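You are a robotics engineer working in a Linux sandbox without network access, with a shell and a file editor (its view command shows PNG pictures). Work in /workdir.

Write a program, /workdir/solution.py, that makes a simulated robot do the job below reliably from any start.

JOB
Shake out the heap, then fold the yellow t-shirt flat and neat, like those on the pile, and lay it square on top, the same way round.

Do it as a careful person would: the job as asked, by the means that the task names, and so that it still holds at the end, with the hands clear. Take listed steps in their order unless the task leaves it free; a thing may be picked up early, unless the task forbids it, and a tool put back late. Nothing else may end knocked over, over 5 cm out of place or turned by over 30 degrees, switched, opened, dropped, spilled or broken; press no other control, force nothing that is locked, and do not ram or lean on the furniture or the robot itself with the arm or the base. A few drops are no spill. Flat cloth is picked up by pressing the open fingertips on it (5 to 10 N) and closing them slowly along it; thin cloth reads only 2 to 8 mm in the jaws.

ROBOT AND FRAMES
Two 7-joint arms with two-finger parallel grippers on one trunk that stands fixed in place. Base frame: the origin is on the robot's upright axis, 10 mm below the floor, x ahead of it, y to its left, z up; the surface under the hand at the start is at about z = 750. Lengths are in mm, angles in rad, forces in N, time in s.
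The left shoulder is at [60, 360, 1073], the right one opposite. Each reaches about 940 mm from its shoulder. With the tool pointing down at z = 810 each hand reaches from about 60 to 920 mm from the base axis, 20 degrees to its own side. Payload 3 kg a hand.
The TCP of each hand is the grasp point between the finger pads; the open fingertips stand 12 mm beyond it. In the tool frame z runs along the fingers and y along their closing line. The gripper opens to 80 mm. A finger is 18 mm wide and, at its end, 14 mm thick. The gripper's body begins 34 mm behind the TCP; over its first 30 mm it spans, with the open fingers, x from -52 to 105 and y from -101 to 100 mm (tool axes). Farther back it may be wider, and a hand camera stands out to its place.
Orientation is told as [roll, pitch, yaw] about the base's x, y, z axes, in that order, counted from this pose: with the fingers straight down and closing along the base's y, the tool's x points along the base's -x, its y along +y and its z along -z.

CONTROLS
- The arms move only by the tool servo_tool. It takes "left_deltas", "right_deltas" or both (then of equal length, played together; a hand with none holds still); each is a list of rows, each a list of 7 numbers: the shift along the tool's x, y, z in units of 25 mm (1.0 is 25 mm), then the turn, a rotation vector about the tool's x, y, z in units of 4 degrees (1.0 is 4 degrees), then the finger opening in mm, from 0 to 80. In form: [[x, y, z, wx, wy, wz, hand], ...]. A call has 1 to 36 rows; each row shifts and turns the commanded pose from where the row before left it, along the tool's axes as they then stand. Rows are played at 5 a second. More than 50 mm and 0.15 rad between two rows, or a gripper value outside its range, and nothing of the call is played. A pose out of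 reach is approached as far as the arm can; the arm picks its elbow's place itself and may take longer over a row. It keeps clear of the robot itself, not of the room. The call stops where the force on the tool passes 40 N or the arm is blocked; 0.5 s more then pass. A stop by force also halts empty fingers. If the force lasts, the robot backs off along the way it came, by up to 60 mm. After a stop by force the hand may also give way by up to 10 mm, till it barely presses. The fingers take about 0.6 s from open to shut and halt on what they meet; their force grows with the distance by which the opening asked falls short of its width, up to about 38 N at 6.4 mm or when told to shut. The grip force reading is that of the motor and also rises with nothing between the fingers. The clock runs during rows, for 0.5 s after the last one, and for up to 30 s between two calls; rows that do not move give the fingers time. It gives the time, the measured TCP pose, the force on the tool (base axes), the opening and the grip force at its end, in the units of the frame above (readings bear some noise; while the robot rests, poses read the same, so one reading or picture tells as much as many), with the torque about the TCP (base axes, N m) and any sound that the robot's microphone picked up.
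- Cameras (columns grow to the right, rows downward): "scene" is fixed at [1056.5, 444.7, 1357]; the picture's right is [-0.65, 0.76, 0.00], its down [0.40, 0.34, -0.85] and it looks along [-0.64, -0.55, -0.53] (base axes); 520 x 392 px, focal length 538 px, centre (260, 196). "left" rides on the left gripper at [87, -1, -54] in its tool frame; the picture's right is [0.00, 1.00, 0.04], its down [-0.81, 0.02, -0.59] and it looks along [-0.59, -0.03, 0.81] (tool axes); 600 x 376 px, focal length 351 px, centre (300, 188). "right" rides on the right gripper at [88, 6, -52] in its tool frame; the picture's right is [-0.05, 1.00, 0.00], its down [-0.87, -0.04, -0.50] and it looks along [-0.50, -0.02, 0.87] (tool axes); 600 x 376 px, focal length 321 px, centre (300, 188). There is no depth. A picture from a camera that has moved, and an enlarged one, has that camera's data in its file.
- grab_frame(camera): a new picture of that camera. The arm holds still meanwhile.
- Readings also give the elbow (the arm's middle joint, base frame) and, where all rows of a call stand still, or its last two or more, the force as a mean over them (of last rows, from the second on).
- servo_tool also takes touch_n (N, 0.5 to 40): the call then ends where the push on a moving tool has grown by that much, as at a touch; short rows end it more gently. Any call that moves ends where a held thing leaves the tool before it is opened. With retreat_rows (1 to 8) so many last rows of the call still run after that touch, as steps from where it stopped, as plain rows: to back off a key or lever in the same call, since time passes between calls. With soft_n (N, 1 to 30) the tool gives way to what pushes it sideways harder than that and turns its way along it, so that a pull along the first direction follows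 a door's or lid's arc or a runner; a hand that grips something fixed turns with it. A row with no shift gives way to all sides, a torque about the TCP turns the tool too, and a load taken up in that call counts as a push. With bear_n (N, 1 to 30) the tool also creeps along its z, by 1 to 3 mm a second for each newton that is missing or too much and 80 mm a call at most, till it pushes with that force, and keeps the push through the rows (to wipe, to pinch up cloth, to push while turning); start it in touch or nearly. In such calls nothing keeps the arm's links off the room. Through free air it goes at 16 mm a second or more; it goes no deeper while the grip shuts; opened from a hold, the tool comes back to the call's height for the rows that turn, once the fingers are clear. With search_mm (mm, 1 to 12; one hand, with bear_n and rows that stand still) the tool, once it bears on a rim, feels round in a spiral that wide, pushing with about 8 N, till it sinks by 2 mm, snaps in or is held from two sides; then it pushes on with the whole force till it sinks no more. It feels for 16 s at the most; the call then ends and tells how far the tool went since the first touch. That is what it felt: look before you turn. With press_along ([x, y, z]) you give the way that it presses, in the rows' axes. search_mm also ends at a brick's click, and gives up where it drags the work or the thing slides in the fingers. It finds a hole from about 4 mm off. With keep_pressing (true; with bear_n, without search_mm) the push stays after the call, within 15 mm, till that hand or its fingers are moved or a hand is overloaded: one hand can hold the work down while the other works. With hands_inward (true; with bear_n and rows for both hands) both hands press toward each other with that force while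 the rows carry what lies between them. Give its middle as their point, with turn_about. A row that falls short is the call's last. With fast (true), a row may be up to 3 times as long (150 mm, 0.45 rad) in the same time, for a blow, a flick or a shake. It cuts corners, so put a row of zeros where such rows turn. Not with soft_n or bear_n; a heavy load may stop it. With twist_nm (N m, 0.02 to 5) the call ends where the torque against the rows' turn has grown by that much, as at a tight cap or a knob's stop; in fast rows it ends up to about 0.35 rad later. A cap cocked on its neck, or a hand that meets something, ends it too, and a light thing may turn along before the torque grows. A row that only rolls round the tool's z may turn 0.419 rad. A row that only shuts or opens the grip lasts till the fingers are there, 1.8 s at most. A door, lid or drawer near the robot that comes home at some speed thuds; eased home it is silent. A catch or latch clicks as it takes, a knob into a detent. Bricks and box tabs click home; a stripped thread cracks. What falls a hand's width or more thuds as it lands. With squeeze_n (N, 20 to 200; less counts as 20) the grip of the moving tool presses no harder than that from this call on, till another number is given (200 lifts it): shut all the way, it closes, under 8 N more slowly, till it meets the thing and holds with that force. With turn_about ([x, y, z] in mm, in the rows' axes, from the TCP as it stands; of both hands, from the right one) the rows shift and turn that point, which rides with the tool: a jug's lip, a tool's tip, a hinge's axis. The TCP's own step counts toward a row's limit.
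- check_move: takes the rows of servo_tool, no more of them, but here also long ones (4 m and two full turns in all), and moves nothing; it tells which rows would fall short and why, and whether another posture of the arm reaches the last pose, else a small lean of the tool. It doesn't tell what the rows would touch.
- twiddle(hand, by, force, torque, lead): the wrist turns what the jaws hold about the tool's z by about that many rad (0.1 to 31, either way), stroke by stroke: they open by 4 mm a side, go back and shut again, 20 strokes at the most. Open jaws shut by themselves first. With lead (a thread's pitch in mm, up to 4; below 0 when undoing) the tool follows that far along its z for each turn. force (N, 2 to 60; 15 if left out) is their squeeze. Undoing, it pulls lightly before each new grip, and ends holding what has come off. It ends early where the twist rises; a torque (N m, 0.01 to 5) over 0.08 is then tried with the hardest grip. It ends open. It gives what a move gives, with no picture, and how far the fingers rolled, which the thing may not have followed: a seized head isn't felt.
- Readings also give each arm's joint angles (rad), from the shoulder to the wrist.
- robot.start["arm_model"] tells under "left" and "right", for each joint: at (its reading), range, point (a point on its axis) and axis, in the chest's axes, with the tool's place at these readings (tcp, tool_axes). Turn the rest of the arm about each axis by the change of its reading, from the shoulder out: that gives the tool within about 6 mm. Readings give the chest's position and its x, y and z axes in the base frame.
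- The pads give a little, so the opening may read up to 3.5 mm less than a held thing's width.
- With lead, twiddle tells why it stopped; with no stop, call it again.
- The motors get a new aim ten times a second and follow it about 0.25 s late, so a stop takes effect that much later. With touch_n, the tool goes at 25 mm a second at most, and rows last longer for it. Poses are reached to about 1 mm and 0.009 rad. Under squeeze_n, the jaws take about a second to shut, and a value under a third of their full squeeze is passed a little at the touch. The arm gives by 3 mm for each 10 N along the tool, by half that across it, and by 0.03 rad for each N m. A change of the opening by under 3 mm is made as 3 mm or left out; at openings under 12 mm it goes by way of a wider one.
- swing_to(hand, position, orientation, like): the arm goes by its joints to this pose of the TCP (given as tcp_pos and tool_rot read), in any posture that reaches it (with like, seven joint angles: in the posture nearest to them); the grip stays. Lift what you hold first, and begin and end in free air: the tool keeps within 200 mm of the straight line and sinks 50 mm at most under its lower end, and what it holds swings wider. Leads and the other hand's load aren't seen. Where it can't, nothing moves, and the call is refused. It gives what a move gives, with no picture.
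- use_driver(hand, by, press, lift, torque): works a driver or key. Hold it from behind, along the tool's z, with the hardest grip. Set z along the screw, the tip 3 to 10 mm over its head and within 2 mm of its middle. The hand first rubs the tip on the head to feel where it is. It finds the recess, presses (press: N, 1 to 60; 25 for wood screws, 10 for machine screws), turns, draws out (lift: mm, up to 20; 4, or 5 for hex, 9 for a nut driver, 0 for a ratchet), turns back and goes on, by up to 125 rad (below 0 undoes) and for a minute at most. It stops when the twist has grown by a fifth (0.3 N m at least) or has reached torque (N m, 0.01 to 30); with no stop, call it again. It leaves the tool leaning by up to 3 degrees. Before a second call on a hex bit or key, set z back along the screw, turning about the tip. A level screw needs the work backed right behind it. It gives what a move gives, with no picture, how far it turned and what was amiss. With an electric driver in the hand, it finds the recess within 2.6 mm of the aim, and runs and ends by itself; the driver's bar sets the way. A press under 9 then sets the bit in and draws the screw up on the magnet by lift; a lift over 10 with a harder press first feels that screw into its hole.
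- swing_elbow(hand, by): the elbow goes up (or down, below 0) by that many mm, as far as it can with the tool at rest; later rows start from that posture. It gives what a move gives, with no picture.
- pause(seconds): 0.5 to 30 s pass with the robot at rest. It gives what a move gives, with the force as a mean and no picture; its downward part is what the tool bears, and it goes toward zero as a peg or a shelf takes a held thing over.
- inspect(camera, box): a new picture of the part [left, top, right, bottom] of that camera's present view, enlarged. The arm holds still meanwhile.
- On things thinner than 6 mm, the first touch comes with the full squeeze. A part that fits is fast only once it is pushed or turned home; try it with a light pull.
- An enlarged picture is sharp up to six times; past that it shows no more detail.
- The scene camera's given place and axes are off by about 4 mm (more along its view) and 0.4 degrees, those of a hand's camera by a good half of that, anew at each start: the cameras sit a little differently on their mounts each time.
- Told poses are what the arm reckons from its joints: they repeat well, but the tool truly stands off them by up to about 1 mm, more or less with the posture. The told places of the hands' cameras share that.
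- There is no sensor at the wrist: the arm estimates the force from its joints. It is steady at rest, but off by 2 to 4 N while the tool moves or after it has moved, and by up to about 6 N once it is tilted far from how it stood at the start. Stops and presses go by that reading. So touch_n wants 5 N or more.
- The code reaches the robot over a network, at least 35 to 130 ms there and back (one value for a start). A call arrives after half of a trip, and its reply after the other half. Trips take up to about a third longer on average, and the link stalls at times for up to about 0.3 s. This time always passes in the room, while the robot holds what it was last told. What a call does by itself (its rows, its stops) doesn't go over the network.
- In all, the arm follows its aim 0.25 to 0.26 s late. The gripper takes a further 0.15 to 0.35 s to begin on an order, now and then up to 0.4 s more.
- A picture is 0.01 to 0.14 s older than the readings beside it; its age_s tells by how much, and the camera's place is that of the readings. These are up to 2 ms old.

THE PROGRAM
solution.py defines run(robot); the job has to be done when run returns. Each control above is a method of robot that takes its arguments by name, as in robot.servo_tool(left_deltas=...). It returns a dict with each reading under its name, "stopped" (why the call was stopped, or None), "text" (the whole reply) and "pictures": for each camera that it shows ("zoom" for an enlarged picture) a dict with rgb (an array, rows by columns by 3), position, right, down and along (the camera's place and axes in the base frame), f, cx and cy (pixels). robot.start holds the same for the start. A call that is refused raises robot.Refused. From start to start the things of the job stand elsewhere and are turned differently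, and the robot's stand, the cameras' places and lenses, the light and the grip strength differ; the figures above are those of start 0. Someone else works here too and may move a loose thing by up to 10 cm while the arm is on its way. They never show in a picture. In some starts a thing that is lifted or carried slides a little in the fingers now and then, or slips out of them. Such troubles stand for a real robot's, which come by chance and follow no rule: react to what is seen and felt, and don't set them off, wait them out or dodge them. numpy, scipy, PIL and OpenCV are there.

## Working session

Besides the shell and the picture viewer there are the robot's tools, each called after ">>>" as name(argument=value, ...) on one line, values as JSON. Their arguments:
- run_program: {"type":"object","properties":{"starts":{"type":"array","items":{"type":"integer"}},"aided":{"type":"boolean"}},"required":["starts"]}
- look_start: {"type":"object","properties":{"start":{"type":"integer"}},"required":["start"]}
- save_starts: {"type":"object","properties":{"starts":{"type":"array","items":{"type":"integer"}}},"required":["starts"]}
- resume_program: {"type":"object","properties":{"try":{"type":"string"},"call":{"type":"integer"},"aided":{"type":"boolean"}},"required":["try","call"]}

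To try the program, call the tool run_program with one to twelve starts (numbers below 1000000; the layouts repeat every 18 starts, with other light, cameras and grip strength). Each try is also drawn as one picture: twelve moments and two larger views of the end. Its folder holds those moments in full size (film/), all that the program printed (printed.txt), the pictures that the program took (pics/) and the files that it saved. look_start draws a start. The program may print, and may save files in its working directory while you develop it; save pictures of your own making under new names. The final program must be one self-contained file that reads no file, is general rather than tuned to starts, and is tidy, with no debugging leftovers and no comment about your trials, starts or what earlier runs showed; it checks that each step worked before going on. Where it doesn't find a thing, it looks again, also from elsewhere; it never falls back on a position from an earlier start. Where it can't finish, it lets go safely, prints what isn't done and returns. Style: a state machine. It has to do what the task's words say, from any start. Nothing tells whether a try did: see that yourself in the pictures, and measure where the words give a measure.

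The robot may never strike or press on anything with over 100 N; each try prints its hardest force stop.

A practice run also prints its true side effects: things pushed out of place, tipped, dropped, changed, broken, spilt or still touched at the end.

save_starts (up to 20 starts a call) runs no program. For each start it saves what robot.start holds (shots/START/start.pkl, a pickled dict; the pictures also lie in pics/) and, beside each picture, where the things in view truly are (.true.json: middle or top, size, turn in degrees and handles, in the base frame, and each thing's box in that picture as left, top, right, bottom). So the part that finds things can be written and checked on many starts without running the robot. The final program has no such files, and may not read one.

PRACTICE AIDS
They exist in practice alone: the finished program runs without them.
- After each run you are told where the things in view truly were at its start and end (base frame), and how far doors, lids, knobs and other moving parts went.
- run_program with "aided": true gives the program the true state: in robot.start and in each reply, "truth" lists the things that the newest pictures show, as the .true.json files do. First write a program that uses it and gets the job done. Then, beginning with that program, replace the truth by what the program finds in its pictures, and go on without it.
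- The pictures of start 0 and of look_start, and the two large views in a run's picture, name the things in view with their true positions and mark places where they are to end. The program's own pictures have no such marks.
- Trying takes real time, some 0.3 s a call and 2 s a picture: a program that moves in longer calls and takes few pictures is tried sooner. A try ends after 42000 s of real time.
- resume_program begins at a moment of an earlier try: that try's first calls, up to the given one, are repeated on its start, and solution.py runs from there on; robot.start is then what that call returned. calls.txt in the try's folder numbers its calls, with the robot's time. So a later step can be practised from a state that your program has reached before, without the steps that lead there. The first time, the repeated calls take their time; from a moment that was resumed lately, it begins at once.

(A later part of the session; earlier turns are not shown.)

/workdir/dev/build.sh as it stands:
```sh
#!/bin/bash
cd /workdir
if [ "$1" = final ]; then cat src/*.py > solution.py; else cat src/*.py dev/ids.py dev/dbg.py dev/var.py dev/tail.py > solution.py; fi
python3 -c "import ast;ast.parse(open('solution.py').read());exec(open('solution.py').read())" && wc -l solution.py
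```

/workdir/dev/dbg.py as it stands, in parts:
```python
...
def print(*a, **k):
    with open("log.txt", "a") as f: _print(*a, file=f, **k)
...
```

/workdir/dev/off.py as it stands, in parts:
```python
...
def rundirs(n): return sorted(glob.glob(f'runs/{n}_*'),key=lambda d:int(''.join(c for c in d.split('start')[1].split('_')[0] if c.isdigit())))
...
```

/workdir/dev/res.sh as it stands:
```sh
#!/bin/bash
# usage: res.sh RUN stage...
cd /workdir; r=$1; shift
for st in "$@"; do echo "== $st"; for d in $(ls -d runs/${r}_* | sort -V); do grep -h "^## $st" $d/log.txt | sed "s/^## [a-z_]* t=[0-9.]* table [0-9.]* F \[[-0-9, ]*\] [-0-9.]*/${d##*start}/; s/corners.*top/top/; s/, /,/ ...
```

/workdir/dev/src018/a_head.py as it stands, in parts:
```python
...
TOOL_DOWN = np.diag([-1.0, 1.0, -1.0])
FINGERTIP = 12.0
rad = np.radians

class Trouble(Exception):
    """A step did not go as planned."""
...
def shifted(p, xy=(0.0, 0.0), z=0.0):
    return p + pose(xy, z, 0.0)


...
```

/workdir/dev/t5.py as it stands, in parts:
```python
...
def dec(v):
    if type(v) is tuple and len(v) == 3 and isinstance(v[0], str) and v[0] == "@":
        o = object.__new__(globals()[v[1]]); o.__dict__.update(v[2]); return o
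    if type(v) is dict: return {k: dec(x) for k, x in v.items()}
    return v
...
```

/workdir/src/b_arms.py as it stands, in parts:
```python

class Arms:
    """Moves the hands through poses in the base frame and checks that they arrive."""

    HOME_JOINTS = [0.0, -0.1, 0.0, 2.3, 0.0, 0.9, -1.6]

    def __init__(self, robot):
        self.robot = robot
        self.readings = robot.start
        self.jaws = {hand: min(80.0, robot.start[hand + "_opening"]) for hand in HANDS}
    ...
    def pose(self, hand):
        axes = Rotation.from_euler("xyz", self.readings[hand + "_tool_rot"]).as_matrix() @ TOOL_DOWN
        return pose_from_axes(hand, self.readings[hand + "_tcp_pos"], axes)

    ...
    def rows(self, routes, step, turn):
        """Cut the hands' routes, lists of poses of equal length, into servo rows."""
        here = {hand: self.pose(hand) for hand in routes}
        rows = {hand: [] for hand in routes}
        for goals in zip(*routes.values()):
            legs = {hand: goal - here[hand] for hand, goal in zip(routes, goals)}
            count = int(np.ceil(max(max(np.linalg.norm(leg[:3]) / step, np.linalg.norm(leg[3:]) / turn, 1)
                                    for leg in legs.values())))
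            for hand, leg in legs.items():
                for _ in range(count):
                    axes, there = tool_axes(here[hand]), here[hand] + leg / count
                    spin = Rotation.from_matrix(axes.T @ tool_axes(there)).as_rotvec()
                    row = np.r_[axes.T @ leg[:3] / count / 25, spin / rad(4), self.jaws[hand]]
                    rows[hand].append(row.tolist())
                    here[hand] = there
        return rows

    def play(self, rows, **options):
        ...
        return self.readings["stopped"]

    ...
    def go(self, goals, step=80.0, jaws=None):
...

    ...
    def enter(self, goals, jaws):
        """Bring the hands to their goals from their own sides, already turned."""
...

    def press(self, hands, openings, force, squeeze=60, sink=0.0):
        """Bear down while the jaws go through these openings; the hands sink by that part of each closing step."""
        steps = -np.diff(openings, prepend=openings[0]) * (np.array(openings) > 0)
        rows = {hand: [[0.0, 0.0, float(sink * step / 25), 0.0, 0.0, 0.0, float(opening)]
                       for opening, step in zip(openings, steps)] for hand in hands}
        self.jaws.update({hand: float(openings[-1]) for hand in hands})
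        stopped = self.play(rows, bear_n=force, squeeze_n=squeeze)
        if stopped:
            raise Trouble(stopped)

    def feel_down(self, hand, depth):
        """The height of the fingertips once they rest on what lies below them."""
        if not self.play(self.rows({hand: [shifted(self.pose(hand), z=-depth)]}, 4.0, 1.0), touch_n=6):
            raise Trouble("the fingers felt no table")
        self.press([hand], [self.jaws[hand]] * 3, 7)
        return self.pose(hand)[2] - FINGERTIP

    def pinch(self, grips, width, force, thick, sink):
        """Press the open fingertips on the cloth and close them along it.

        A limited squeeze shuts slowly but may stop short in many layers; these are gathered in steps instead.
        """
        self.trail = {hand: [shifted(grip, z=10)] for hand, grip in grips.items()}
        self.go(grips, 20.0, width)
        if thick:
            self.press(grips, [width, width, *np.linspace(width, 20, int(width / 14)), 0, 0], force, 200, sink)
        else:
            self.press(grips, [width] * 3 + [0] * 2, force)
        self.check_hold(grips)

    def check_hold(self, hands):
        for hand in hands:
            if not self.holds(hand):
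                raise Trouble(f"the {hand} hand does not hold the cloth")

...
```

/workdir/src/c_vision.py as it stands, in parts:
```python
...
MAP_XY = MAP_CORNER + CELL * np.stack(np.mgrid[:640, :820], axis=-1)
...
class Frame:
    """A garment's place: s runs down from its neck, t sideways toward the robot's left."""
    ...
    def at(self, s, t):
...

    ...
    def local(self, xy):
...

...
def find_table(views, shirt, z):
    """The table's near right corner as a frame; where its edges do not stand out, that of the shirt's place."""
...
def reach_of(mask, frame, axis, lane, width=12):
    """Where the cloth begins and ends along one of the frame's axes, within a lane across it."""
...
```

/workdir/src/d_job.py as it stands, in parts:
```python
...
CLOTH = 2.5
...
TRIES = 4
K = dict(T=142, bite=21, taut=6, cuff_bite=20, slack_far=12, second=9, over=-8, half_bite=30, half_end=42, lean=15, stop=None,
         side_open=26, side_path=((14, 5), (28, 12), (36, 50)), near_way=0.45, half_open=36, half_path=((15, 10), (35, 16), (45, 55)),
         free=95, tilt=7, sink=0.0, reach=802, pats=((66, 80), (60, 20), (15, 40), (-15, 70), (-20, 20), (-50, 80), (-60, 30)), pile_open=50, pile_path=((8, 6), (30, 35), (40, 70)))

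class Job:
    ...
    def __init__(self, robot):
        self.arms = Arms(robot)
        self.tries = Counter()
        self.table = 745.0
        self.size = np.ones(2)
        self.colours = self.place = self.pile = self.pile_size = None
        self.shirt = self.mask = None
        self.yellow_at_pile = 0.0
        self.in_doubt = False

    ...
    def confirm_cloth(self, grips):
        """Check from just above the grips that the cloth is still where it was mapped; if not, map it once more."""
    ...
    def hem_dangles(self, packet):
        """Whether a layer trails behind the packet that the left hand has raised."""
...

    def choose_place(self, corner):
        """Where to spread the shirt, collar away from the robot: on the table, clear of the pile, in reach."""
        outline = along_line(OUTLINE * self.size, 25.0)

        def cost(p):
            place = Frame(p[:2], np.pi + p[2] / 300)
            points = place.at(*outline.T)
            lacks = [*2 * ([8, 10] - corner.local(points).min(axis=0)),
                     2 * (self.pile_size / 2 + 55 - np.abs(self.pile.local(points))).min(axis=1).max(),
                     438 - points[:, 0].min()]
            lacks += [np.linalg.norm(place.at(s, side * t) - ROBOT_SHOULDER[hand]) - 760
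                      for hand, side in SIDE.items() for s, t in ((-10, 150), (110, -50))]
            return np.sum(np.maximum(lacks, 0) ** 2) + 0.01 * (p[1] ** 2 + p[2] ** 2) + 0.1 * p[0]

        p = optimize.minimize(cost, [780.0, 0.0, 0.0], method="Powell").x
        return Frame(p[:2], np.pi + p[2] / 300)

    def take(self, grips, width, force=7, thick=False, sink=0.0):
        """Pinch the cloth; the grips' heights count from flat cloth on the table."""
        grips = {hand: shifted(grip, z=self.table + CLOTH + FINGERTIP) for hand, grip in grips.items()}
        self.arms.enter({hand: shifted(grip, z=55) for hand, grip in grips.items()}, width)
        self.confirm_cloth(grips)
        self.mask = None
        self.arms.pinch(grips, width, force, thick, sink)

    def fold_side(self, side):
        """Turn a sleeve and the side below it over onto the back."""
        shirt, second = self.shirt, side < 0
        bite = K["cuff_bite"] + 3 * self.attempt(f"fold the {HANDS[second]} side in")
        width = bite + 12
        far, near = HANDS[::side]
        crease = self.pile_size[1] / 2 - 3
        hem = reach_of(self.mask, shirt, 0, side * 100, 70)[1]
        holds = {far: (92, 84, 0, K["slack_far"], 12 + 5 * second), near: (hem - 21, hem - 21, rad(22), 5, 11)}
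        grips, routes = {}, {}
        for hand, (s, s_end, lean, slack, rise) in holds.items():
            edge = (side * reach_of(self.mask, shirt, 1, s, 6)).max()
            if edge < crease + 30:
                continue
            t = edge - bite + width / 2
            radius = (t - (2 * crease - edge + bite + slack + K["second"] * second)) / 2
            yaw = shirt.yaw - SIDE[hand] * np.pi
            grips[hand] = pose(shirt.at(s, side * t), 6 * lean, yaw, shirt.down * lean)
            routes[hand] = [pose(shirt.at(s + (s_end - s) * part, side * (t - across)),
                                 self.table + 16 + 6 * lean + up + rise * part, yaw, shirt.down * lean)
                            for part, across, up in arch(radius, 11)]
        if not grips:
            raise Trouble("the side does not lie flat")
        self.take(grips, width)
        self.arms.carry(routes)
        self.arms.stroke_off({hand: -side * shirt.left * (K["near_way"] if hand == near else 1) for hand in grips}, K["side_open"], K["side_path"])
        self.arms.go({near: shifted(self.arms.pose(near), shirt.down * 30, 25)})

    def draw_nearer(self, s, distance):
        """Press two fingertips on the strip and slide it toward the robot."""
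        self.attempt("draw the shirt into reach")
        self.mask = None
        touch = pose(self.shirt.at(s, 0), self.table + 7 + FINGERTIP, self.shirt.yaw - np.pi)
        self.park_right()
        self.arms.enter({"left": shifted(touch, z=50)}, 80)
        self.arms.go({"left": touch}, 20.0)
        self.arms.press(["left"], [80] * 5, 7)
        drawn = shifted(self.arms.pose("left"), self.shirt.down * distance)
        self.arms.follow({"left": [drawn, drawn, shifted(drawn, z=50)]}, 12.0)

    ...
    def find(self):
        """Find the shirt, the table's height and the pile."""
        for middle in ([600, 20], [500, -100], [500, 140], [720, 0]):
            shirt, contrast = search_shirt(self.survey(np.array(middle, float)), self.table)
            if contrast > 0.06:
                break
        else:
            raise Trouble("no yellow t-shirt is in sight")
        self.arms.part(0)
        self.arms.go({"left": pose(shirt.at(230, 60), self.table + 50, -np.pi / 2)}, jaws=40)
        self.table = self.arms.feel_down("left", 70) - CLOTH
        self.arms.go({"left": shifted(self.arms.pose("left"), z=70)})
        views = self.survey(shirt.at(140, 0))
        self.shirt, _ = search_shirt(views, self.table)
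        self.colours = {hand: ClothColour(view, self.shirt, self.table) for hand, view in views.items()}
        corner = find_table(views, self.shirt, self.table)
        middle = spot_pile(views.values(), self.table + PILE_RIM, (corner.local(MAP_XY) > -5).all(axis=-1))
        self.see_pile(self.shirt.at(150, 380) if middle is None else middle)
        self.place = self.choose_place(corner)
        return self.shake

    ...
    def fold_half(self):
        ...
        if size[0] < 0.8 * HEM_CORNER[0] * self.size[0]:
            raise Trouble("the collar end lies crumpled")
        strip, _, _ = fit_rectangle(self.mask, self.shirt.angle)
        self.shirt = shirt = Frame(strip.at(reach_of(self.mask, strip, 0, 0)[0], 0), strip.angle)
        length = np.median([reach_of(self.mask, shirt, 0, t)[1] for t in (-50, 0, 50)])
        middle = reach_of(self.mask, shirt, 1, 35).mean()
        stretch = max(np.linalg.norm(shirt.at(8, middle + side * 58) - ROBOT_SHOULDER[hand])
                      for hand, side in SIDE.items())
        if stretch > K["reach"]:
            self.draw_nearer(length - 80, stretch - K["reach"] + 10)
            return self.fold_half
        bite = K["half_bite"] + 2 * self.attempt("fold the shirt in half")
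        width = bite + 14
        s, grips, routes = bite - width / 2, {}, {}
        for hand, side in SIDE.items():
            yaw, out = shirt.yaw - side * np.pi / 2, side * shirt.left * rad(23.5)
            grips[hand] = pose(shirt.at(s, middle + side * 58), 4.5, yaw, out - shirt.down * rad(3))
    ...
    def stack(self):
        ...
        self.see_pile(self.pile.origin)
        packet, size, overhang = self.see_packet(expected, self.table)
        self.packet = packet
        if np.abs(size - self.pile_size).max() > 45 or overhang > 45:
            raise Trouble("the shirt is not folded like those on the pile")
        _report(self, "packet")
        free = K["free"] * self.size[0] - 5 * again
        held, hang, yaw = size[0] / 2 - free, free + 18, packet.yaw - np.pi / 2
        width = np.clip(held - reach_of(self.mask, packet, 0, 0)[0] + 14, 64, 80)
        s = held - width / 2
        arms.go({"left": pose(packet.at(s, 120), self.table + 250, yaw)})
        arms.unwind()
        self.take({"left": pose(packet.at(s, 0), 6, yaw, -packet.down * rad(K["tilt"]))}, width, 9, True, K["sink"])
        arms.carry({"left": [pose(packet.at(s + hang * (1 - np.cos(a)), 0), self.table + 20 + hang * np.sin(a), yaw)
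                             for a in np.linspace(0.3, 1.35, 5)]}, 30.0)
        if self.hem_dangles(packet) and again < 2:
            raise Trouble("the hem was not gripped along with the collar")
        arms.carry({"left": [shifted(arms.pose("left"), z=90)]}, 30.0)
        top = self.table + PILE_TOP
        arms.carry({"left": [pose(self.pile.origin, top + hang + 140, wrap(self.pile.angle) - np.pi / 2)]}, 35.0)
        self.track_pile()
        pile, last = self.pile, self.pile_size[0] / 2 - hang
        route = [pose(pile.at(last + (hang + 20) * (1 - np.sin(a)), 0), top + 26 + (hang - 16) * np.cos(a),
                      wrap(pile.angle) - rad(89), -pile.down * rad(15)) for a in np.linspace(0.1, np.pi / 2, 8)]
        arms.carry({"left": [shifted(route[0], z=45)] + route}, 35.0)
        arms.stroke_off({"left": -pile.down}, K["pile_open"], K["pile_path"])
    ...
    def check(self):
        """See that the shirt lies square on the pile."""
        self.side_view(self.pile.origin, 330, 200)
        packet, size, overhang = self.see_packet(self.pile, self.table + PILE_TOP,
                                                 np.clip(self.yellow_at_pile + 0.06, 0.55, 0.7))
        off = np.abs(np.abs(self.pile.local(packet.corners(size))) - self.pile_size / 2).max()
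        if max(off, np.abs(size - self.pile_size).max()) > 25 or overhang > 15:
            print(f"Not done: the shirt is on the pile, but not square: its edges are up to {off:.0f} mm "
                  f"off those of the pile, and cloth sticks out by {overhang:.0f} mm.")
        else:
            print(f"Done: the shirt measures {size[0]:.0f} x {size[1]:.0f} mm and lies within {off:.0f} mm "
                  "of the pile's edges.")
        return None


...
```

```bash
cd /workdir && mkdir -p dev/src019 && cp src/*.py dev/src019/ && python3 - <<'E'
import re
p='src/b_arms.py';s=open(p).read()
a=s.index('    def press(');b=s.index('    def feel_down')
s=s[:a]+'''    def bear(self, routes, openings, force, squeeze):
        """Bear down while the jaws go through these openings and the hands through as many poses."""
        rows = {hand: [row[:6] + [float(opening)] for row, opening in zip(steps, openings)]
                for hand, steps in self.rows(routes, np.inf, np.inf).items()}
        self.jaws.update({hand: float(openings[-1]) for hand in routes})
        stopped = self.play(rows, bear_n=force, squeeze_n=squeeze)
        if stopped:
            raise Trouble(stopped)

    def press(self, hands, openings, force=7, squeeze=60):
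        """Bear down on the spot while the jaws go through these openings."""
        self.bear({hand: [self.pose(hand)] * len(openings) for hand in hands}, openings, force, squeeze)

'''+s[b:]
s=s.replace("self.press([hand], [self.jaws[hand]] * 3, 7)","self.press([hand], [self.jaws[hand]] * 3)")
a=s.index('    def pinch(');b=s.index('    def check_hold')
s=s[:a]+'''    def set_down(self, grips):
        """Lower the open hands to where they take up the cloth."""
        self.trail = {hand: [shifted(grip, z=10)] for hand, grip in grips.items()}
        self.go(grips, 20.0)

    def pinch(self, hands, width, thick=False):
        """Press the open fingertips on the cloth and close them along it.

        A limited squeeze shuts slowly but may stop short in many layers; these are gathered in steps instead.
        """
        if thick:
            self.press(hands, closing_steps(width), squeeze=FULL_SQUEEZE)
        else:
            self.press(hands, [width] * 3 + [0] * 2)
        self.check_hold(hands)

'''+s[b:]
s=s.replace('''class Arms:''','''def closing_steps(width):
    """Openings that first give the fingertips time to bear on the cloth, then gather it step by step."""
    return [width, width, *np.linspace(width, 20, int(width / 14)), 0, 0]


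class Arms:''')
open(p,'w').write(s)
p='src/a_head.py';s=open(p).read()
s=s.replace("FINGERTIP = 12.0\n","FINGERTIP, FINGER_THICKNESS = 12.0, 14.0\nFULL_SQUEEZE = 200\n")
open(p,'w').write(s)
p='src/d_job.py';s=open(p).read()
a=s.index('    def take(');b=s.index('    def fold_side')
s=s[:a]+'''    def reach_for(self, grips, width):
        """Set the open fingertips over the cloth; the grips' heights count from flat cloth on the table."""
        grips = {hand: shifted(grip, z=self.table + CLOTH + FINGERTIP) for hand, grip in grips.items()}
        self.arms.enter({hand: shifted(grip, z=55) for hand, grip in grips.items()}, width)
        self.confirm_cloth(grips)
        self.mask = None
        self.arms.set_down(grips)

    def take(self, grips, width, thick=False):
        self.reach_for(grips, width)
        self.arms.pinch(grips, width, thick)

    def take_packet(self, packet, held):
        """One finger pins all layers at held while the other sweeps their ends up along the table."""
        width = np.clip(held - reach_of(self.mask, packet, 0, 0)[0] + K["gap"], 60, 80)
        openings, route = closing_steps(width), []
        for opening in np.maximum(openings, 14):
            over_table = self.corner.local(packet.at(held - opening, 0)).min() > 8
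            tilt = min((K["step"] if over_table else 4) / (opening + FINGER_THICKNESS), rad(K["tilt"]))
            s = held - K["sweep"] * opening / 2 - (1 - K["sweep"]) * width / 2
            route.append(pose(packet.at(s, 0), 6, packet.yaw - np.pi / 2, -packet.down * tilt))
        self.reach_for({"left": route[0]}, width)
        self.arms.bear({"left": route - route[0] + self.arms.pose("left")}, openings, K["force"], FULL_SQUEEZE)
        self.arms.check_hold(["left"])
        return s

'''+s[b:]
s=s.replace('self.arms.press(["left"], [80] * 5, 7)','self.arms.press(["left"], [80] * 5)')
s=s.replace("self.colours = self.place =","self.colours = self.corner = self.place =")
s=s.replace("def choose_place(self, corner):","def choose_place(self):").replace("- corner.local(points)","- self.corner.local(points)")
s=s.replace("        corner = find_table(","        self.corner = find_table(").replace("(corner.local(MAP_XY)","(self.corner.local(MAP_XY)").replace("self.choose_place(corner)","self.choose_place()")
s=s.replace('''        width = np.clip(held - reach_of(self.mask, packet, 0, 0)[0] + 14, 64, 80)
        s = held - width / 2
        arms.go({"left": pose(packet.at(s, 120), self.table + 250, yaw)})''','''        arms.go({"left": pose(packet.at(held - 35, 120), self.table + 250, yaw)})''')
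s=s.replace('''        self.take({"left": pose(packet.at(s, 0), 6, yaw, -packet.down * rad(K["tilt"]))}, width, 9, True, K["sink"])
''','''        s = self.take_packet(packet, held)
''')
s=s.replace('''pose(packet.at(s + hang * (1 - np.cos(a)), 0), self.table + 20''','''pose(packet.at(s + (size[0] / 2 - 18 - s) * (1 - np.cos(a)), 0), self.table + 20''')
s=s.replace('''        if self.hem_dangles(packet) and again < 2:
            raise Trouble("the hem was not gripped along with the collar")
''','''        self.hem_dangles(packet)
''')
s=s.replace("free=95, tilt=7, sink=0.0,","free=95, tilt=16, step=9.5, sweep=1.0, gap=14, force=9,").replace("pile_open=50, pile_path=((8, 6), (30, 35), (40, 70))","pile_open=40, pile_path=((12, 2), (35, 12), (48, 60))")
s=s.replace("self.yellow_at_pile + 0.06, 0.55, 0.7)","self.yellow_at_pile + 0.12, 0.55, 0.72)")
s=s.replace('''        if stretch > K["reach"]:''','''        if stretch > K["reach"] and self.tries["draw the shirt into reach"] < TRIES:''')
open(p,'w').write(s)
E
cat > dev/var.py <<'E'
VARIANTS={"all":dict()}
E
dev/build.sh; python3 dev/mock2.py 0 2>&1 | tail -8 | cut -c1-200; cat dev/mock2.py | head -50
```

```text
1077 solution.py
## fold_half t=74.5 table 750.0 F [780, 0] 180.0 
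## packet t=79.7 table 750.0 F [516, 0] 360.0 rect [0, 0] 0.0 size [168, 153] over 0 
## confirm [(1438, 0.0), (2579, 0.02)]
## hem 1244.25
## pile UNSEEN
## stack t=106.4 table 750.0 F [626, 383] 283.3 
## check t=142.4 table 750.0 F [626, 383] 283.3 rect [0, 0] 0.3 size [170, 156] over 0 
wall 3
import sys,os,glob,pickle,cv2,numpy as np
sys.path.insert(0,'dev')
import mock
G={};exec(compile(open('solution.py').read(),'solution.py','exec'),G)
n=int(sys.argv[1]);r=mock.Robot(n)
P=[pickle.load(open(f,'rb')) for f in sorted(glob.glob(f'runs/009_start{n}/p*.pkl'))]
for p in P: p['rgb']=cv2.imdecode(p['rgb'],1)
zt=P[2]['truth']['linen board']['foot_top_z'][0]
def grab(camera):
    c=mock.Lazy(r,camera)[camera];p=min(P,key=lambda p:np.linalg.norm(p['position']-c['position']));z=zt+(36 if p is P[2] else 2)
    v,u=np.mgrid[:376,:600];d=c['along']+((u+.5-c['cx'])/c['f'])[...,None]*c['right']+((v+.5-c['cy'])/c['f'])[...,None]*c['down']
    Q=c['position']+d*((z-c['position'][2])/d[...,2:])-p['position'];k=Q@p['along']
    c['rgb']=cv2.remap(p['rgb'],(p['cx']-.5+p['f']*(Q@p['right'])/k).astype('f'),(p['cy']-.5+p['f']*(Q@p['down'])/k).astype('f'),1)
    return {'pictures':{camera:c},'stopped':None}
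r.grab_frame=grab
sv=r.servo_tool
def servo(**k):
    rep=sv(**k);rep['stopped']=None;rep['text']=''
    if 'touch_n' in k: rep['left_tcp_pos'][2]=zt+14.5;rep['stopped']='touch'
    return rep
r.servo_tool=servo
cm=G['cloth_mask']
def fake(views,colours,z,*a,**k):
    f=sys._getframe(1);names=[];job=None
    while f: names.append(f.f_code.co_name);job=job or f.f_locals.get('self');f=f.f_back
    O=G['OUTLINE'].copy();box=np.array([(-84,-77),(84,-77),(84,77),(-84,77.)])
    T=job.tries
    if 'check' in names: return G['filled'](job.pile.at(*box.T))
    elif T["fold the shirt in half"]: O=box+[265,0]
    elif T["fold the right side in"]: O[:,1]=np.clip(O[:,1],-76,76)
    elif T["fold the left side in"]: O[:,1]=np.minimum(O[:,1],76)
    elif 'shake' in names: return cm(views,colours,z,*a,**k)
    return G['filled'](job.place.at(*O.T))
G['cloth_mask']=fake;G['packet_mask']=fake
def soft(n):
    f=getattr(G['Job'],n)
    def g(*a):
        try: f(*a)
        except G['Trouble']: pass
    setattr(G['Job'],n,g)
soft('confirm_cloth')
os.makedirs('/tmp/mk',exist_ok=True);os.chdir('/tmp/mk');os.system('rm -f *')
G['run'](r)
os.system("grep -E '^(##|!!)' log.txt | cut -d'|' -f1")
```

```bash
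cd /workdir && sed -i 's/rows\[hand\].append(row.tolist())/rows[hand].append(row.round(6).tolist())/' src/b_arms.py && dev/build.sh && python3 dev/mock2.py 0 2>&1 | tail -1 && grep -E "stack/take_packet|stack/carry" /tmp/mk/log.txt | cut -c1-150
```

```text
1077 solution.py
wall 2
[76] stack/take_packet/reach_for/enter  t=83.1 r0 | l [464, 0, 826] Fz0 o80.0 g0 q0.1,0.0,0.1,2.3,0.0,0.9,0.2 NOTE 
[77] stack/take_packet/reach_for/confirm_cloth/view grab_frame t=None r0 
[78] stack/take_packet/reach_for/set_down  t=84.2 r0 | l [464, 0, 770] Fz0 o80.0 g0 q0.1,0.0,0.1,2.3,0.0,0.9,0.2 NOTE 
[79] stack/take_packet/bear  t=86.5 r0 | l [497, 0, 770] Fz0 o3.0 g38 q0.1,0.0,0.1,2.3,0.0,0.9,0.2 NOTE 
[80] stack/carry  t=88.4 r0 | l [564, 0, 881] Fz0 o3.0 g38 q0.1,0.0,0.1,2.3,0.0,0.9,0.2 NOTE 
[84] stack/carry  t=91.7 r0 | l [564, 0, 971] Fz0 o3.0 g38 q0.1,0.0,0.1,2.3,0.0,0.9,0.2 NOTE 
[85] stack/carry  t=94.6 r0 | l [626, 383, 1048] Fz0 o3.0 g38 q0.1,0.0,0.1,2.3,0.0,0.9,0.2 NOTE 
[92] stack/carry  t=104.9 r0 | l [619, 412, 820] Fz0 o3.0 g38 q0.1,0.0,0.1,2.3,0.0,0.9,0.2 NOTE 
```

>>> run_program(starts=[3,4,8,9,10,17,101,137,6,7,0,2], aided=true)

```text
start 3: the program ran to its end; ended at 201 s after 126 calls; force stops 0; side effects: none; picture: runs/020_start3/film.png
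truly, at the start (base frame, mm): yellow t-shirt middle [556.0, 27.0, 734.0], its own corners (two of the hem, then the upper outer ends) [[769.0, -51.0, 734.0], [692.0, 207.0, 736.0], [413.0, 203.0, 735.0], [531.0, -198.0, 735.0]], the middle of its top edge [402.0, -19.0, 733.0], 100% lying open; linen board middle [503.0, 395.0, 736.0], turned 119.0 degrees
truly, at the end (base frame, mm): yellow t-shirt middle [508.0, 399.0, 781.0], its own corners (two of the hem, then the upper outer ends) [[460.0, 354.0, 781.0], [439.0, 400.0, 779.0], [501.0, 370.0, 787.0], [472.0, 415.0, 783.0]], the middle of its top edge [432.0, 365.0, 778.0], 28% lying open; folded blue t-shirt middle [505.0, 403.0, 763.0]; linen board middle [503.0, 395.0, 736.0], turned 119.0 degrees
wall 1928

start 4: the program ran to its end; ended at 187 s after 133 calls; force stops 3, the hardest at 63 N; side effects: none; picture: runs/020_start4/film.png
truly, at the start (base frame, mm): yellow t-shirt middle [632.0, 6.0, 739.0], its own corners (two of the hem, then the upper outer ends) [[850.0, -57.0, 739.0], [756.0, 196.0, 741.0], [477.0, 172.0, 740.0], [622.0, -220.0, 740.0]], the middle of its top edge [481.0, -49.0, 738.0], 100% lying open; folded blue t-shirt middle [488.0, 354.0, 773.0]; folded green t-shirt middle [485.0, 346.0, 754.0]; linen board middle [485.0, 347.0, 741.0], turned 108.0 degrees
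truly, at the end (base frame, mm): yellow t-shirt middle [418.0, 0.0, 744.0], its own corners (two of the hem, then the upper outer ends) [[369.0, -3.0, 703.0], [381.0, 55.0, 751.0], [384.0, -28.0, 746.0], [400.0, 39.0, 744.0]], the middle of its top edge [376.0, 20.0, 713.0], 24% lying open; folded green t-shirt middle [485.0, 346.0, 754.0]; folded blue t-shirt middle [488.0, 354.0, 773.0]; linen board middle [485.0, 347.0, 741.0], turned 108.0 degrees; thread stand base middle [658.0, -68.0, 591.0], turned 69.0 degrees
TROUBLE stack stopped in row 9 (left hand): the force on the tool passed its limit at 45 N (the readings are from 
TROUBLE stack stopped in row 8 (left hand): the force on the tool passed its limit at 63 N (the readings are from 
TROUBLE stack stopped in row 8 (left hand): the force on the tool passed its limit at 61 N (the readings are from 
TROUBLE stack row 7 steps farther than a row can; nothing moved
wall 1336

start 8: the program ran to its end; ended at 192 s after 133 calls; force stops 4, the hardest at 67 N; side effects: none; picture: runs/020_start8/film.png
truly, at the start (base frame, mm): yellow t-shirt middle [662.0, 51.0, 750.0], its own corners (two of the hem, then the upper outer ends) [[864.0, -52.0, 749.0], [820.0, 213.0, 752.0], [543.0, 241.0, 755.0], [611.0, -170.0, 751.0]], the middle of its top edge [504.0, 24.0, 749.0], 100% lying open; folded blue t-shirt middle [582.0, 400.0, 784.0]; folded green t-shirt middle [583.0, 391.0, 765.0]; linen board middle [582.0, 392.0, 751.0], turned 134.0 degrees
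truly, at the end (base frame, mm): yellow t-shirt middle [478.0, 20.0, 760.0], its own corners (two of the hem, then the upper outer ends) [[414.0, -1.0, 754.0], [424.0, 57.0, 760.0], [455.0, -20.0, 767.0], [465.0, -35.0, 756.0]], the middle of its top edge [411.0, 48.0, 742.0], 26% lying open; folded green t-shirt middle [583.0, 391.0, 765.0]; linen board middle [582.0, 392.0, 751.0], turned 134.0 degrees
TROUBLE stack stopped in row 6 (left hand): the force on the tool passed its limit at 50 N (the readings are from 
TROUBLE stack stopped in row 6 (left hand): the force on the tool passed its limit at 57 N (the readings are from 
TROUBLE stack stopped in row 6 (left hand): the force on the tool passed its limit at 55 N (the readings are from 
TROUBLE stack stopped in row 7 (left hand): the force on the tool passed its limit at 67 N (the readings are from 
wall 1427

start 9: the program ran to its end; ended at 264 s after 171 calls; force stops 3, the hardest at 55 N; side effects: none; picture: runs/020_start9/film.png
truly, at the start (base frame, mm): yellow t-shirt middle [660.0, 36.0, 737.0], its own corners (two of the hem, then the upper outer ends) [[841.0, -101.0, 737.0], [844.0, 168.0, 739.0], [575.0, 246.0, 738.0], [570.0, -172.0, 738.0]], the middle of its top edge [499.0, 38.0, 737.0], 100% lying open; folded blue t-shirt middle [565.0, 433.0, 772.0]; folded green t-shirt middle [564.0, 424.0, 752.0]; linen board middle [563.0, 425.0, 739.0], turned 126.0 degrees
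truly, at the end (base frame, mm): yellow t-shirt middle [577.0, 437.0, 783.0], its own corners (two of the hem, then the upper outer ends) [[557.0, 370.0, 779.0], [512.0, 427.0, 777.0], [573.0, 397.0, 790.0], [537.0, 428.0, 788.0]], the middle of its top edge [538.0, 408.0, 776.0], 26% lying open; folded blue t-shirt middle [565.0, 434.0, 765.0]; folded green t-shirt middle [564.0, 425.0, 750.0]; linen board middle [563.0, 425.0, 739.0], turned 126.0 degrees
TROUBLE stack stopped in row 6 (left hand): the force on the tool passed its limit at 51 N (the readings are from 
TROUBLE stack stopped in row 8 (left hand): the force on the tool passed its limit at 51 N (the readings are from 
TROUBLE stack stopped in row 6 (left hand): the force on the tool passed its limit at 55 N (the readings are from 
wall 2228

start 10: the program ran to its end; ended at 209 s after 140 calls; force stops 4, the hardest at 66 N; side effects: none; picture: runs/020_start10/film.png
truly, at the start (base frame, mm): yellow t-shirt middle [596.0, 22.0, 738.0], its own corners (two of the hem, then the upper outer ends) [[774.0, -118.0, 737.0], [782.0, 151.0, 740.0], [515.0, 234.0, 738.0], [502.0, -184.0, 739.0]], the middle of its top edge [435.0, 27.0, 737.0], 100% lying open; folded blue t-shirt middle [632.0, 469.0, 772.0]; folded green t-shirt middle [625.0, 465.0, 753.0]; linen board middle [625.0, 466.0, 739.0], turned 64.0 degrees
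truly, at the end (base frame, mm): yellow t-shirt middle [449.0, -6.0, 749.0], its own corners (two of the hem, then the upper outer ends) [[393.0, -18.0, 750.0], [402.0, 22.0, 751.0], [434.0, -38.0, 749.0], [417.0, 33.0, 753.0]], the middle of its top edge [397.0, -6.0, 737.0], 25% lying open; thread stand base middle [503.0, -49.0, 589.0], turned 69.0 degrees; console fascia middle [425.0, 54.0, 444.0], turned 72.0 degrees
TROUBLE stack stopped in row 6 (left hand): the force on the tool passed its limit at 48 N (the readings are from 
TROUBLE stack stopped in row 6 (left hand): the force on the tool passed its limit at 56 N (the readings are from 
TROUBLE stack stopped in row 6 (left hand): the force on the tool passed its limit at 44 N (the readings are from 
TROUBLE stack stopped in row 6 (left hand): the force on the tool passed its limit at 66 N (the readings are from 
wall 1274

start 17: the program ran to its end; ended at 182 s after 119 calls; force stops 0; side effects: none; picture: runs/020_start17/film.png
truly, at the start (base frame, mm): yellow t-shirt middle [485.0, 33.0, 741.0], its own corners (two of the hem, then the upper outer ends) [[665.0, -104.0, 741.0], [669.0, 165.0, 743.0], [400.0, 244.0, 742.0], [394.0, -174.0, 742.0]], the middle of its top edge [324.0, 36.0, 740.0], 100% lying open; folded blue t-shirt middle [500.0, 427.0, 775.0]; folded green t-shirt middle [501.0, 418.0, 756.0]; linen board middle [500.0, 419.0, 743.0], turned 136.0 degrees
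truly, at the end (base frame, mm): yellow t-shirt middle [505.0, 430.0, 791.0], its own corners (two of the hem, then the upper outer ends) [[465.0, 364.0, 791.0], [414.0, 430.0, 781.0], [492.0, 388.0, 792.0], [544.0, 442.0, 783.0]], the middle of its top edge [440.0, 375.0, 785.0], 29% lying open; folded blue t-shirt middle [500.0, 428.0, 770.0]; folded green t-shirt middle [501.0, 419.0, 755.0]; linen board middle [500.0, 419.0, 743.0], turned 136.0 degrees
wall 1828

start 101: the program ran to its end; ended at 191 s after 126 calls; force stops 0; side effects: none; picture: runs/020_start101/film.png
truly, at the start (base frame, mm): yellow t-shirt middle [512.0, -13.0, 745.0], its own corners (two of the hem, then the upper outer ends) [[683.0, -161.0, 745.0], [704.0, 107.0, 748.0], [441.0, 202.0, 746.0], [408.0, -214.0, 746.0]], the middle of its top edge [352.0, 0.0, 745.0], 100% lying open; folded blue t-shirt middle [501.0, 416.0, 780.0]; folded green t-shirt middle [494.0, 411.0, 761.0]; linen board middle [495.0, 412.0, 747.0], turned 80.0 degrees
truly, at the end (base frame, mm): yellow t-shirt middle [505.0, 414.0, 794.0], its own corners (two of the hem, then the upper outer ends) [[441.0, 410.0, 794.0], [457.0, 456.0, 794.0], [473.0, 387.0, 796.0], [482.0, 455.0, 794.0]], the middle of its top edge [437.0, 430.0, 788.0], 27% lying open; folded blue t-shirt middle [501.0, 416.0, 776.0]; folded green t-shirt middle [494.0, 411.0, 760.0]; linen board middle [495.0, 412.0, 747.0], turned 80.0 degrees
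wall 1870

start 137: the program ran to its end; ended at 193 s after 127 calls; force stops 0; side effects: none; picture: runs/020_start137/film.png
truly, at the start (base frame, mm): yellow t-shirt middle [512.0, -13.0, 745.0], its own corners (two of the hem, then the upper outer ends) [[683.0, -162.0, 745.0], [704.0, 107.0, 748.0], [441.0, 202.0, 746.0], [408.0, -215.0, 746.0]], the middle of its top edge [352.0, 0.0, 745.0], 100% lying open; folded blue t-shirt middle [501.0, 416.0, 780.0]; folded green t-shirt middle [494.0, 411.0, 761.0]; linen board middle [495.0, 412.0, 747.0], turned 80.0 degrees
truly, at the end (base frame, mm): yellow t-shirt middle [500.0, 414.0, 794.0], its own corners (two of the hem, then the upper outer ends) [[430.0, 418.0, 790.0], [438.0, 443.0, 793.0], [479.0, 383.0, 798.0], [473.0, 391.0, 790.0]], the middle of its top edge [430.0, 427.0, 785.0], 26% lying open; folded blue t-shirt middle [501.0, 416.0, 775.0]; folded green t-shirt middle [494.0, 411.0, 759.0]; linen board middle [495.0, 412.0, 747.0], turned 80.0 degrees
wall 1840

start 6: the program ran to its end; ended at 195 s after 119 calls; force stops 0; side effects: none; picture: runs/020_start6/film.png
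truly, at the start (base frame, mm): yellow t-shirt middle [688.0, 3.0, 752.0], its own corners (two of the hem, then the upper outer ends) [[861.0, -142.0, 752.0], [877.0, 126.0, 755.0], [612.0, 217.0, 753.0], [588.0, -201.0, 753.0]], the middle of its top edge [527.0, 12.0, 752.0], 100% lying open; folded blue t-shirt middle [646.0, 403.0, 787.0]; folded green t-shirt middle [638.0, 400.0, 767.0]; linen board middle [639.0, 401.0, 754.0], turned 58.0 degrees
truly, at the end (base frame, mm): yellow t-shirt middle [661.0, 394.0, 799.0], its own corners (two of the hem, then the upper outer ends) [[580.0, 416.0, 799.0], [616.0, 471.0, 797.0], [605.0, 388.0, 799.0], [694.0, 358.0, 791.0]], the middle of its top edge [582.0, 426.0, 801.0], 28% lying open; folded blue t-shirt middle [647.0, 403.0, 781.0]; folded green t-shirt middle [638.0, 400.0, 766.0]; linen board middle [639.0, 401.0, 754.0], turned 58.0 degrees
wall 1912

start 7: the program ran to its end; ended at 193 s after 133 calls; force stops 1, the hardest at 45 N; side effects: none; picture: runs/020_start7/film.png
truly, at the start (base frame, mm): yellow t-shirt middle [651.0, 13.0, 746.0], its own corners (two of the hem, then the upper outer ends) [[833.0, -122.0, 745.0], [833.0, 147.0, 748.0], [563.0, 222.0, 746.0], [563.0, -196.0, 746.0]], the middle of its top edge [490.0, 13.0, 745.0], 100% lying open; folded blue t-shirt middle [673.0, 436.0, 780.0]; folded green t-shirt middle [665.0, 436.0, 761.0]; linen board middle [666.0, 436.0, 747.0], turned 44.0 degrees
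truly, at the end (base frame, mm): yellow t-shirt middle [483.0, -31.0, 748.0], its own corners (two of the hem, then the upper outer ends) [[441.0, -61.0, 709.0], [445.0, -5.0, 714.0], [449.0, -67.0, 748.0], [448.0, -1.0, 748.0]], the middle of its top edge [441.0, -40.0, 695.0], 23% lying open
TROUBLE stack stopped in row 8 (left hand): the force on the tool passed its limit at 45 N (the readings are from 
TROUBLE stack row 6 steps farther than a row can; nothing moved
TROUBLE stack row 7 steps farther than a row can; nothing moved
TROUBLE stack row 7 steps farther than a row can; nothing moved
wall 1133

start 0: the program ran to its end; ended at 191 s after 118 calls; force stops 0; side effects: none; picture: runs/020_start0/film.png
truly, at the start (base frame, mm): yellow t-shirt middle [601.0, 2.0, 752.0], its own corners (two of the hem, then the upper outer ends) [[742.0, -176.0, 752.0], [812.0, 84.0, 754.0], [571.0, 226.0, 753.0], [462.0, -177.0, 753.0]], the middle of its top edge [446.0, 44.0, 752.0], 100% lying open; folded blue t-shirt middle [628.0, 384.0, 787.0]; folded green t-shirt middle [621.0, 388.0, 767.0]; linen board middle [622.0, 388.0, 754.0], turned 13.0 degrees
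truly, at the end (base frame, mm): yellow t-shirt middle [626.0, 382.0, 801.0], its own corners (two of the hem, then the upper outer ends) [[587.0, 441.0, 798.0], [651.0, 450.0, 794.0], [576.0, 409.0, 806.0], [654.0, 418.0, 801.0]], the middle of its top edge [619.0, 453.0, 793.0], 27% lying open; folded blue t-shirt middle [629.0, 384.0, 781.0]; folded green t-shirt middle [621.0, 388.0, 766.0]; linen board middle [622.0, 388.0, 754.0], turned 13.0 degrees
wall 1976

start 2: the program ran to its end; ended at 212 s after 139 calls; force stops 1, the hardest at 60 N; side effects: none; picture: runs/020_start2/film.png
truly, at the start (base frame, mm): yellow t-shirt middle [678.0, 6.0, 750.0], its own corners (two of the hem, then the upper outer ends) [[892.0, -68.0, 750.0], [811.0, 189.0, 752.0], [531.0, 179.0, 751.0], [657.0, -219.0, 751.0]], the middle of its top edge [524.0, -42.0, 749.0], 100% lying open; folded blue t-shirt middle [619.0, 399.0, 784.0]; folded green t-shirt middle [619.0, 390.0, 765.0]; linen board middle [619.0, 391.0, 752.0], turned 132.0 degrees
truly, at the end (base frame, mm): yellow t-shirt middle [621.0, 404.0, 798.0], its own corners (two of the hem, then the upper outer ends) [[589.0, 339.0, 793.0], [556.0, 384.0, 794.0], [631.0, 342.0, 805.0], [568.0, 424.0, 796.0]], the middle of its top edge [567.0, 361.0, 788.0], 27% lying open; folded blue t-shirt middle [619.0, 399.0, 779.0]; folded green t-shirt middle [619.0, 390.0, 764.0]; linen board middle [619.0, 391.0, 752.0], turned 132.0 degrees
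TROUBLE fold_right the left hand fell short by 24 mm
TROUBLE stack stopped in row 6 (left hand): the force on the tool passed its limit at 60 N (the readings are from 
wall 2063
```

```bash
cd /workdir && dev/res.sh 020 check && for d in $(ls -d runs/020_* | sort -V); do echo "${d##*start}: $(grep -hE '^## hem|^Done|^Not done' $d/log.txt | cut -c1-80 | tr '\n' ' ')"; done; grep -B3 "TROUBLE fold_right" runs/020_start2/log.txt | cut -c1-520; cat > dev/t13.py <<'E'
from t5 import *
for d in rundirs(sys.argv[1]):
    L=open(d+'/log.txt').read()
    f=sorted(glob.glob(f'{d}/state_stack_*.bin'),key=lambda f:int(f.split('_')[-1][:-4]))
    S=dec(pickle.loads(zlib.decompress(open(f[0],'rb').read()))[0])
    m=re.search(r'## packet t=\S+ table \S+ F \[(\S+), (\S+)\] (\S+) .*?size \[(\d+), (\d+)\].*?neck (\[.*?\]) own \[(\[.*?\]), (\[.*?\])',L)
    F=Frame([float(m[1]),float(m[2])],rad(float(m[3])))
    print(d[-8:],'draws',S['tries']['draw the shirt into reach'],'edge s',-S['corner'].local(F.origin)[0].round(),'size',m[4],m[5],'neck',m[6],'hem',m[7],m[8],'place',S['place'].origin.round(),'place hem over edge',S['corner'].local(S['place'].at(343*S['size'][0],0))[0].round())
E
python3 dev/t13.py 020
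```

```text
== check
0 rect -4,-3 -2.9 size 171,158 over 4 | neck -70,9,43 own -65,-25,48 -59,40,44 -37,-43,56 -27,35,51 top 68
2 rect -4,4 -0.3 size 175,148 over 5 | neck -61,7,40 own -60,-24,45 -54,32,46 -27,-50,57 -18,53,48 top 71
3 rect -5,-4 -1.1 size 170,148 over 3 | neck -80,5,46 own -61,-19,49 -57,31,47 -18,-25,55 -21,28,51 top 66
6 rect 9,-2 5.6 size 161,158 over 10 | neck -66,-13,52 own -62,-22,50 -60,44,48 -26,-33,50 65,-11,42 top 81
9 rect 9,-3 1.7 size 158,157 over 7 | neck -38,-2,41 own -46,-44,44 -48,29,42 -17,-32,55 -27,15,53 top 70
17 rect -3,-1 -2.0 size 169,164 over 4 | neck -77,10,46 own -68,-15,52 -55,67,42 -32,-19,53 43,-19,44 top 77
101 rect -1,-1 -1.6 size 164,148 over 3 | neck -66,5,44 own -59,-14,50 -51,34,50 -23,-31,52 -26,37,50 top 68
137 rect -7,1 -2.3 size 162,141 over 3 | neck -73,2,42 own -71,-7,47 -67,19,50 -17,-34,55 -24,-27,47 top 70
0: ## hem 0.0 Done: the shirt measures 171 x 158 mm and lies within 9 mm of the pile's edges. 
2: ## hem 0.0 Done: the shirt measures 175 x 148 mm and lies within 11 mm of the pile's edges. 
3: ## hem 0.0 Done: the shirt measures 170 x 148 mm and lies within 10 mm of the pile's edges. 
4: Not done: the shirt is not folded on the pile. This step failed: Carry the packe 
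6: ## hem 0.0 Done: the shirt measures 161 x 158 mm and lies within 21 mm of the pile's edges. 
7: Not done: the shirt is not folded on the pile. This step failed: Carry the packe 
8: Not done: the shirt is not folded on the pile. This step failed: Carry the packe 
9: ## hem 0.0 Done: the shirt measures 158 x 157 mm and lies within 18 mm of the pile's edges. 
10: Not done: the shirt is not folded on the pile. This step failed: Carry the packe 
17: ## hem 0.0 Done: the shirt measures 169 x 164 mm and lies within 8 mm of the pile's edges. 
101: ## hem 0.0 Done: the shirt measures 164 x 148 mm and lies within 9 mm of the pile's edges. 
137: ## hem 0.0 Done: the shirt measures 162 x 141 mm and lies within 13 mm of the pile's edges. 
[51] fold_right/fold_side/carry  t=75.2 r26 | l [484, -34, 774] Fz0 o2.1 g45 q0.6,0.6,0.2,2.1,-1.2,0.4,-1.3 | r [706, 56, 778] Fz1 o1.8 g45 q0.7,1.1,-0.3,1.1,0.3,1.0,-2.8 
[52] fold_right/fold_side/stroke_off  t=78.6 r31 | l [484, -18, 823] Fz-1 o26.1 g0 q1.4,0.6,-0.6,2.3,-0.0,0.2,-2.1 | r [702, 92, 824] Fz-4 o25.8 g0 q0.7,1.1,-0.2,0.9,0.2,1.1,-2.7 
[53] fold_right/fold_side  t=79.4 r2 | l [472, -20, 833] Fz1 o26.1 g0 q1.5,0.5,-0.7,2.3,-0.0,0.2,-2.1 NOTE left hand out of reach, approached as far as the arm can: row 1 (row 1: the arm would meet the other arm; short by 24.0 mm and 0.0 rad)
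!! TROUBLE fold_right the left hand fell short by 24 mm
0_start0 draws 0 edge s -170.0 size 169 155 neck [-70, 9, 11] hem [-59, -28, 10] [-55, 31, 11] place [781.  -0.] place hem over edge 92.0
0_start2 draws 0 edge s -82.0 size 176 149 neck [-75, 7, 26] hem [-52, -28, 12] [-48, 23, 12] place [807.  24.] place hem over edge 14.0
0_start3 draws 0 edge s -197.0 size 149 149 neck [-32, 9, 35] hem [-63, -19, 17] [-62, 25, 9] place [781.   9.] place hem over edge 114.0
0_start4 draws 0 edge s -114.0 size 171 152 neck [-76, -14, 2] hem [-57, -31, 11] [-44, 36, 12] place [781.  -0.] place hem over edge 46.0
0_start6 draws 0 edge s -92.0 size 152 164 neck [-67, -6, 33] hem [-71, -24, 16] [-67, 36, 12] place [795. -13.] place hem over edge -1.0
0_start7 draws 0 edge s -64.0 size 173 158 neck [-75, -3, 8] hem [-58, -27, 10] [-55, 24, 9] place [799.  -6.] place hem over edge -1.0
0_start8 draws 0 edge s -109.0 size 161 143 neck [-71, 14, 17] hem [-59, -23, 12] [-57, 23, 12] place [790.  27.] place hem over edge 31.0
0_start9 draws 0 edge s -118.0 size 165 159 neck [-80, -6, 6] hem [-62, -35, 10] [-60, 36, 9] place [781.   1.] place hem over edge 34.0
_start10 draws 0 edge s -204.0 size 162 149 neck [-76, -13, 14] hem [-63, -17, 12] [-52, 21, 8] place [781.  -0.] place hem over edge 116.0
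_start17 draws 0 edge s -249.0 size 157 174 neck [-73, 7, 31] hem [-66, -19, 13] [-58, 61, 11] place [781.  -0.] place hem over edge 155.0
start101 draws 0 edge s -247.0 size 167 145 neck [-78, 6, 2] hem [-58, -15, 12] [-51, 31, 10] place [781.  -0.] place hem over edge 162.0
start137 draws 0 edge s -256.0 size 157 140 neck [-70, 2, 16] hem [-68, -14, 15] [-62, 19, 17] place [781.  -0.] place hem over edge 162.0
```

```bash
cd /workdir && python3 - <<'E'
p='src/d_job.py';s=open(p).read()
a=s.index('        openings, route = closing_steps(width), []');b=s.index('        self.reach_for({"left": route[0]}, width)')
s=s[:a]+'''        over_table = self.corner.local(packet.at(held - width, 0)).min() > 12
        lean, openings = -packet.down * rad(K["tilt"] if over_table else 2.5), closing_steps(width)
        route = [pose(packet.at(held - K["sweep"] * max(opening, 20) / 2 - (1 - K["sweep"]) * width / 2, 0), 7, packet.yaw - np.pi / 2, lean)
                 for opening in openings]
        s = packet.local(route[-1][:2])[0]
        print("## over table", over_table, width)
'''+s[b:]
s=s.replace("tilt=16, step=9.5,","tilt=6,")
open(p,'w').write(s)
E
dev/build.sh; python3 dev/mock2.py 0 2>&1 | tail -3 | cut -c1-200;  grep -E "stack/take_packet|stack/carry" /tmp/mk/log.txt | cut -c1-150
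```

```text
1077 solution.py
## stack t=106.2 table 750.0 F [626, 383] 283.3 
## check t=142.2 table 750.0 F [626, 383] 283.3 rect [0, 0] 0.3 size [170, 156] over 0 
wall 2
[76] stack/take_packet/reach_for/enter  t=83.1 r0 | l [464, 0, 826] Fz0 o80.0 g0 q0.1,0.0,0.1,2.3,0.0,0.9,0.2 NOTE 
[77] stack/take_packet/reach_for/confirm_cloth/view grab_frame t=None r0 
[78] stack/take_packet/reach_for/set_down  t=84.2 r0 | l [464, 0, 772] Fz0 o80.0 g0 q0.1,0.0,0.1,2.3,0.0,0.9,0.2 NOTE 
[79] stack/take_packet/bear  t=86.5 r0 | l [494, 0, 772] Fz0 o3.0 g38 q0.1,0.0,0.1,2.3,0.0,0.9,0.2 NOTE 
[80] stack/carry  t=88.2 r0 | l [563, 0, 881] Fz0 o3.0 g38 q0.1,0.0,0.1,2.3,0.0,0.9,0.2 NOTE 
[84] stack/carry  t=91.5 r0 | l [563, 0, 971] Fz0 o3.0 g38 q0.1,0.0,0.1,2.3,0.0,0.9,0.2 NOTE 
[85] stack/carry  t=94.4 r0 | l [626, 383, 1048] Fz0 o3.0 g38 q0.1,0.0,0.1,2.3,0.0,0.9,0.2 NOTE 
[92] stack/carry  t=104.7 r0 | l [619, 412, 820] Fz0 o3.0 g38 q0.1,0.0,0.1,2.3,0.0,0.9,0.2 NOTE 
```

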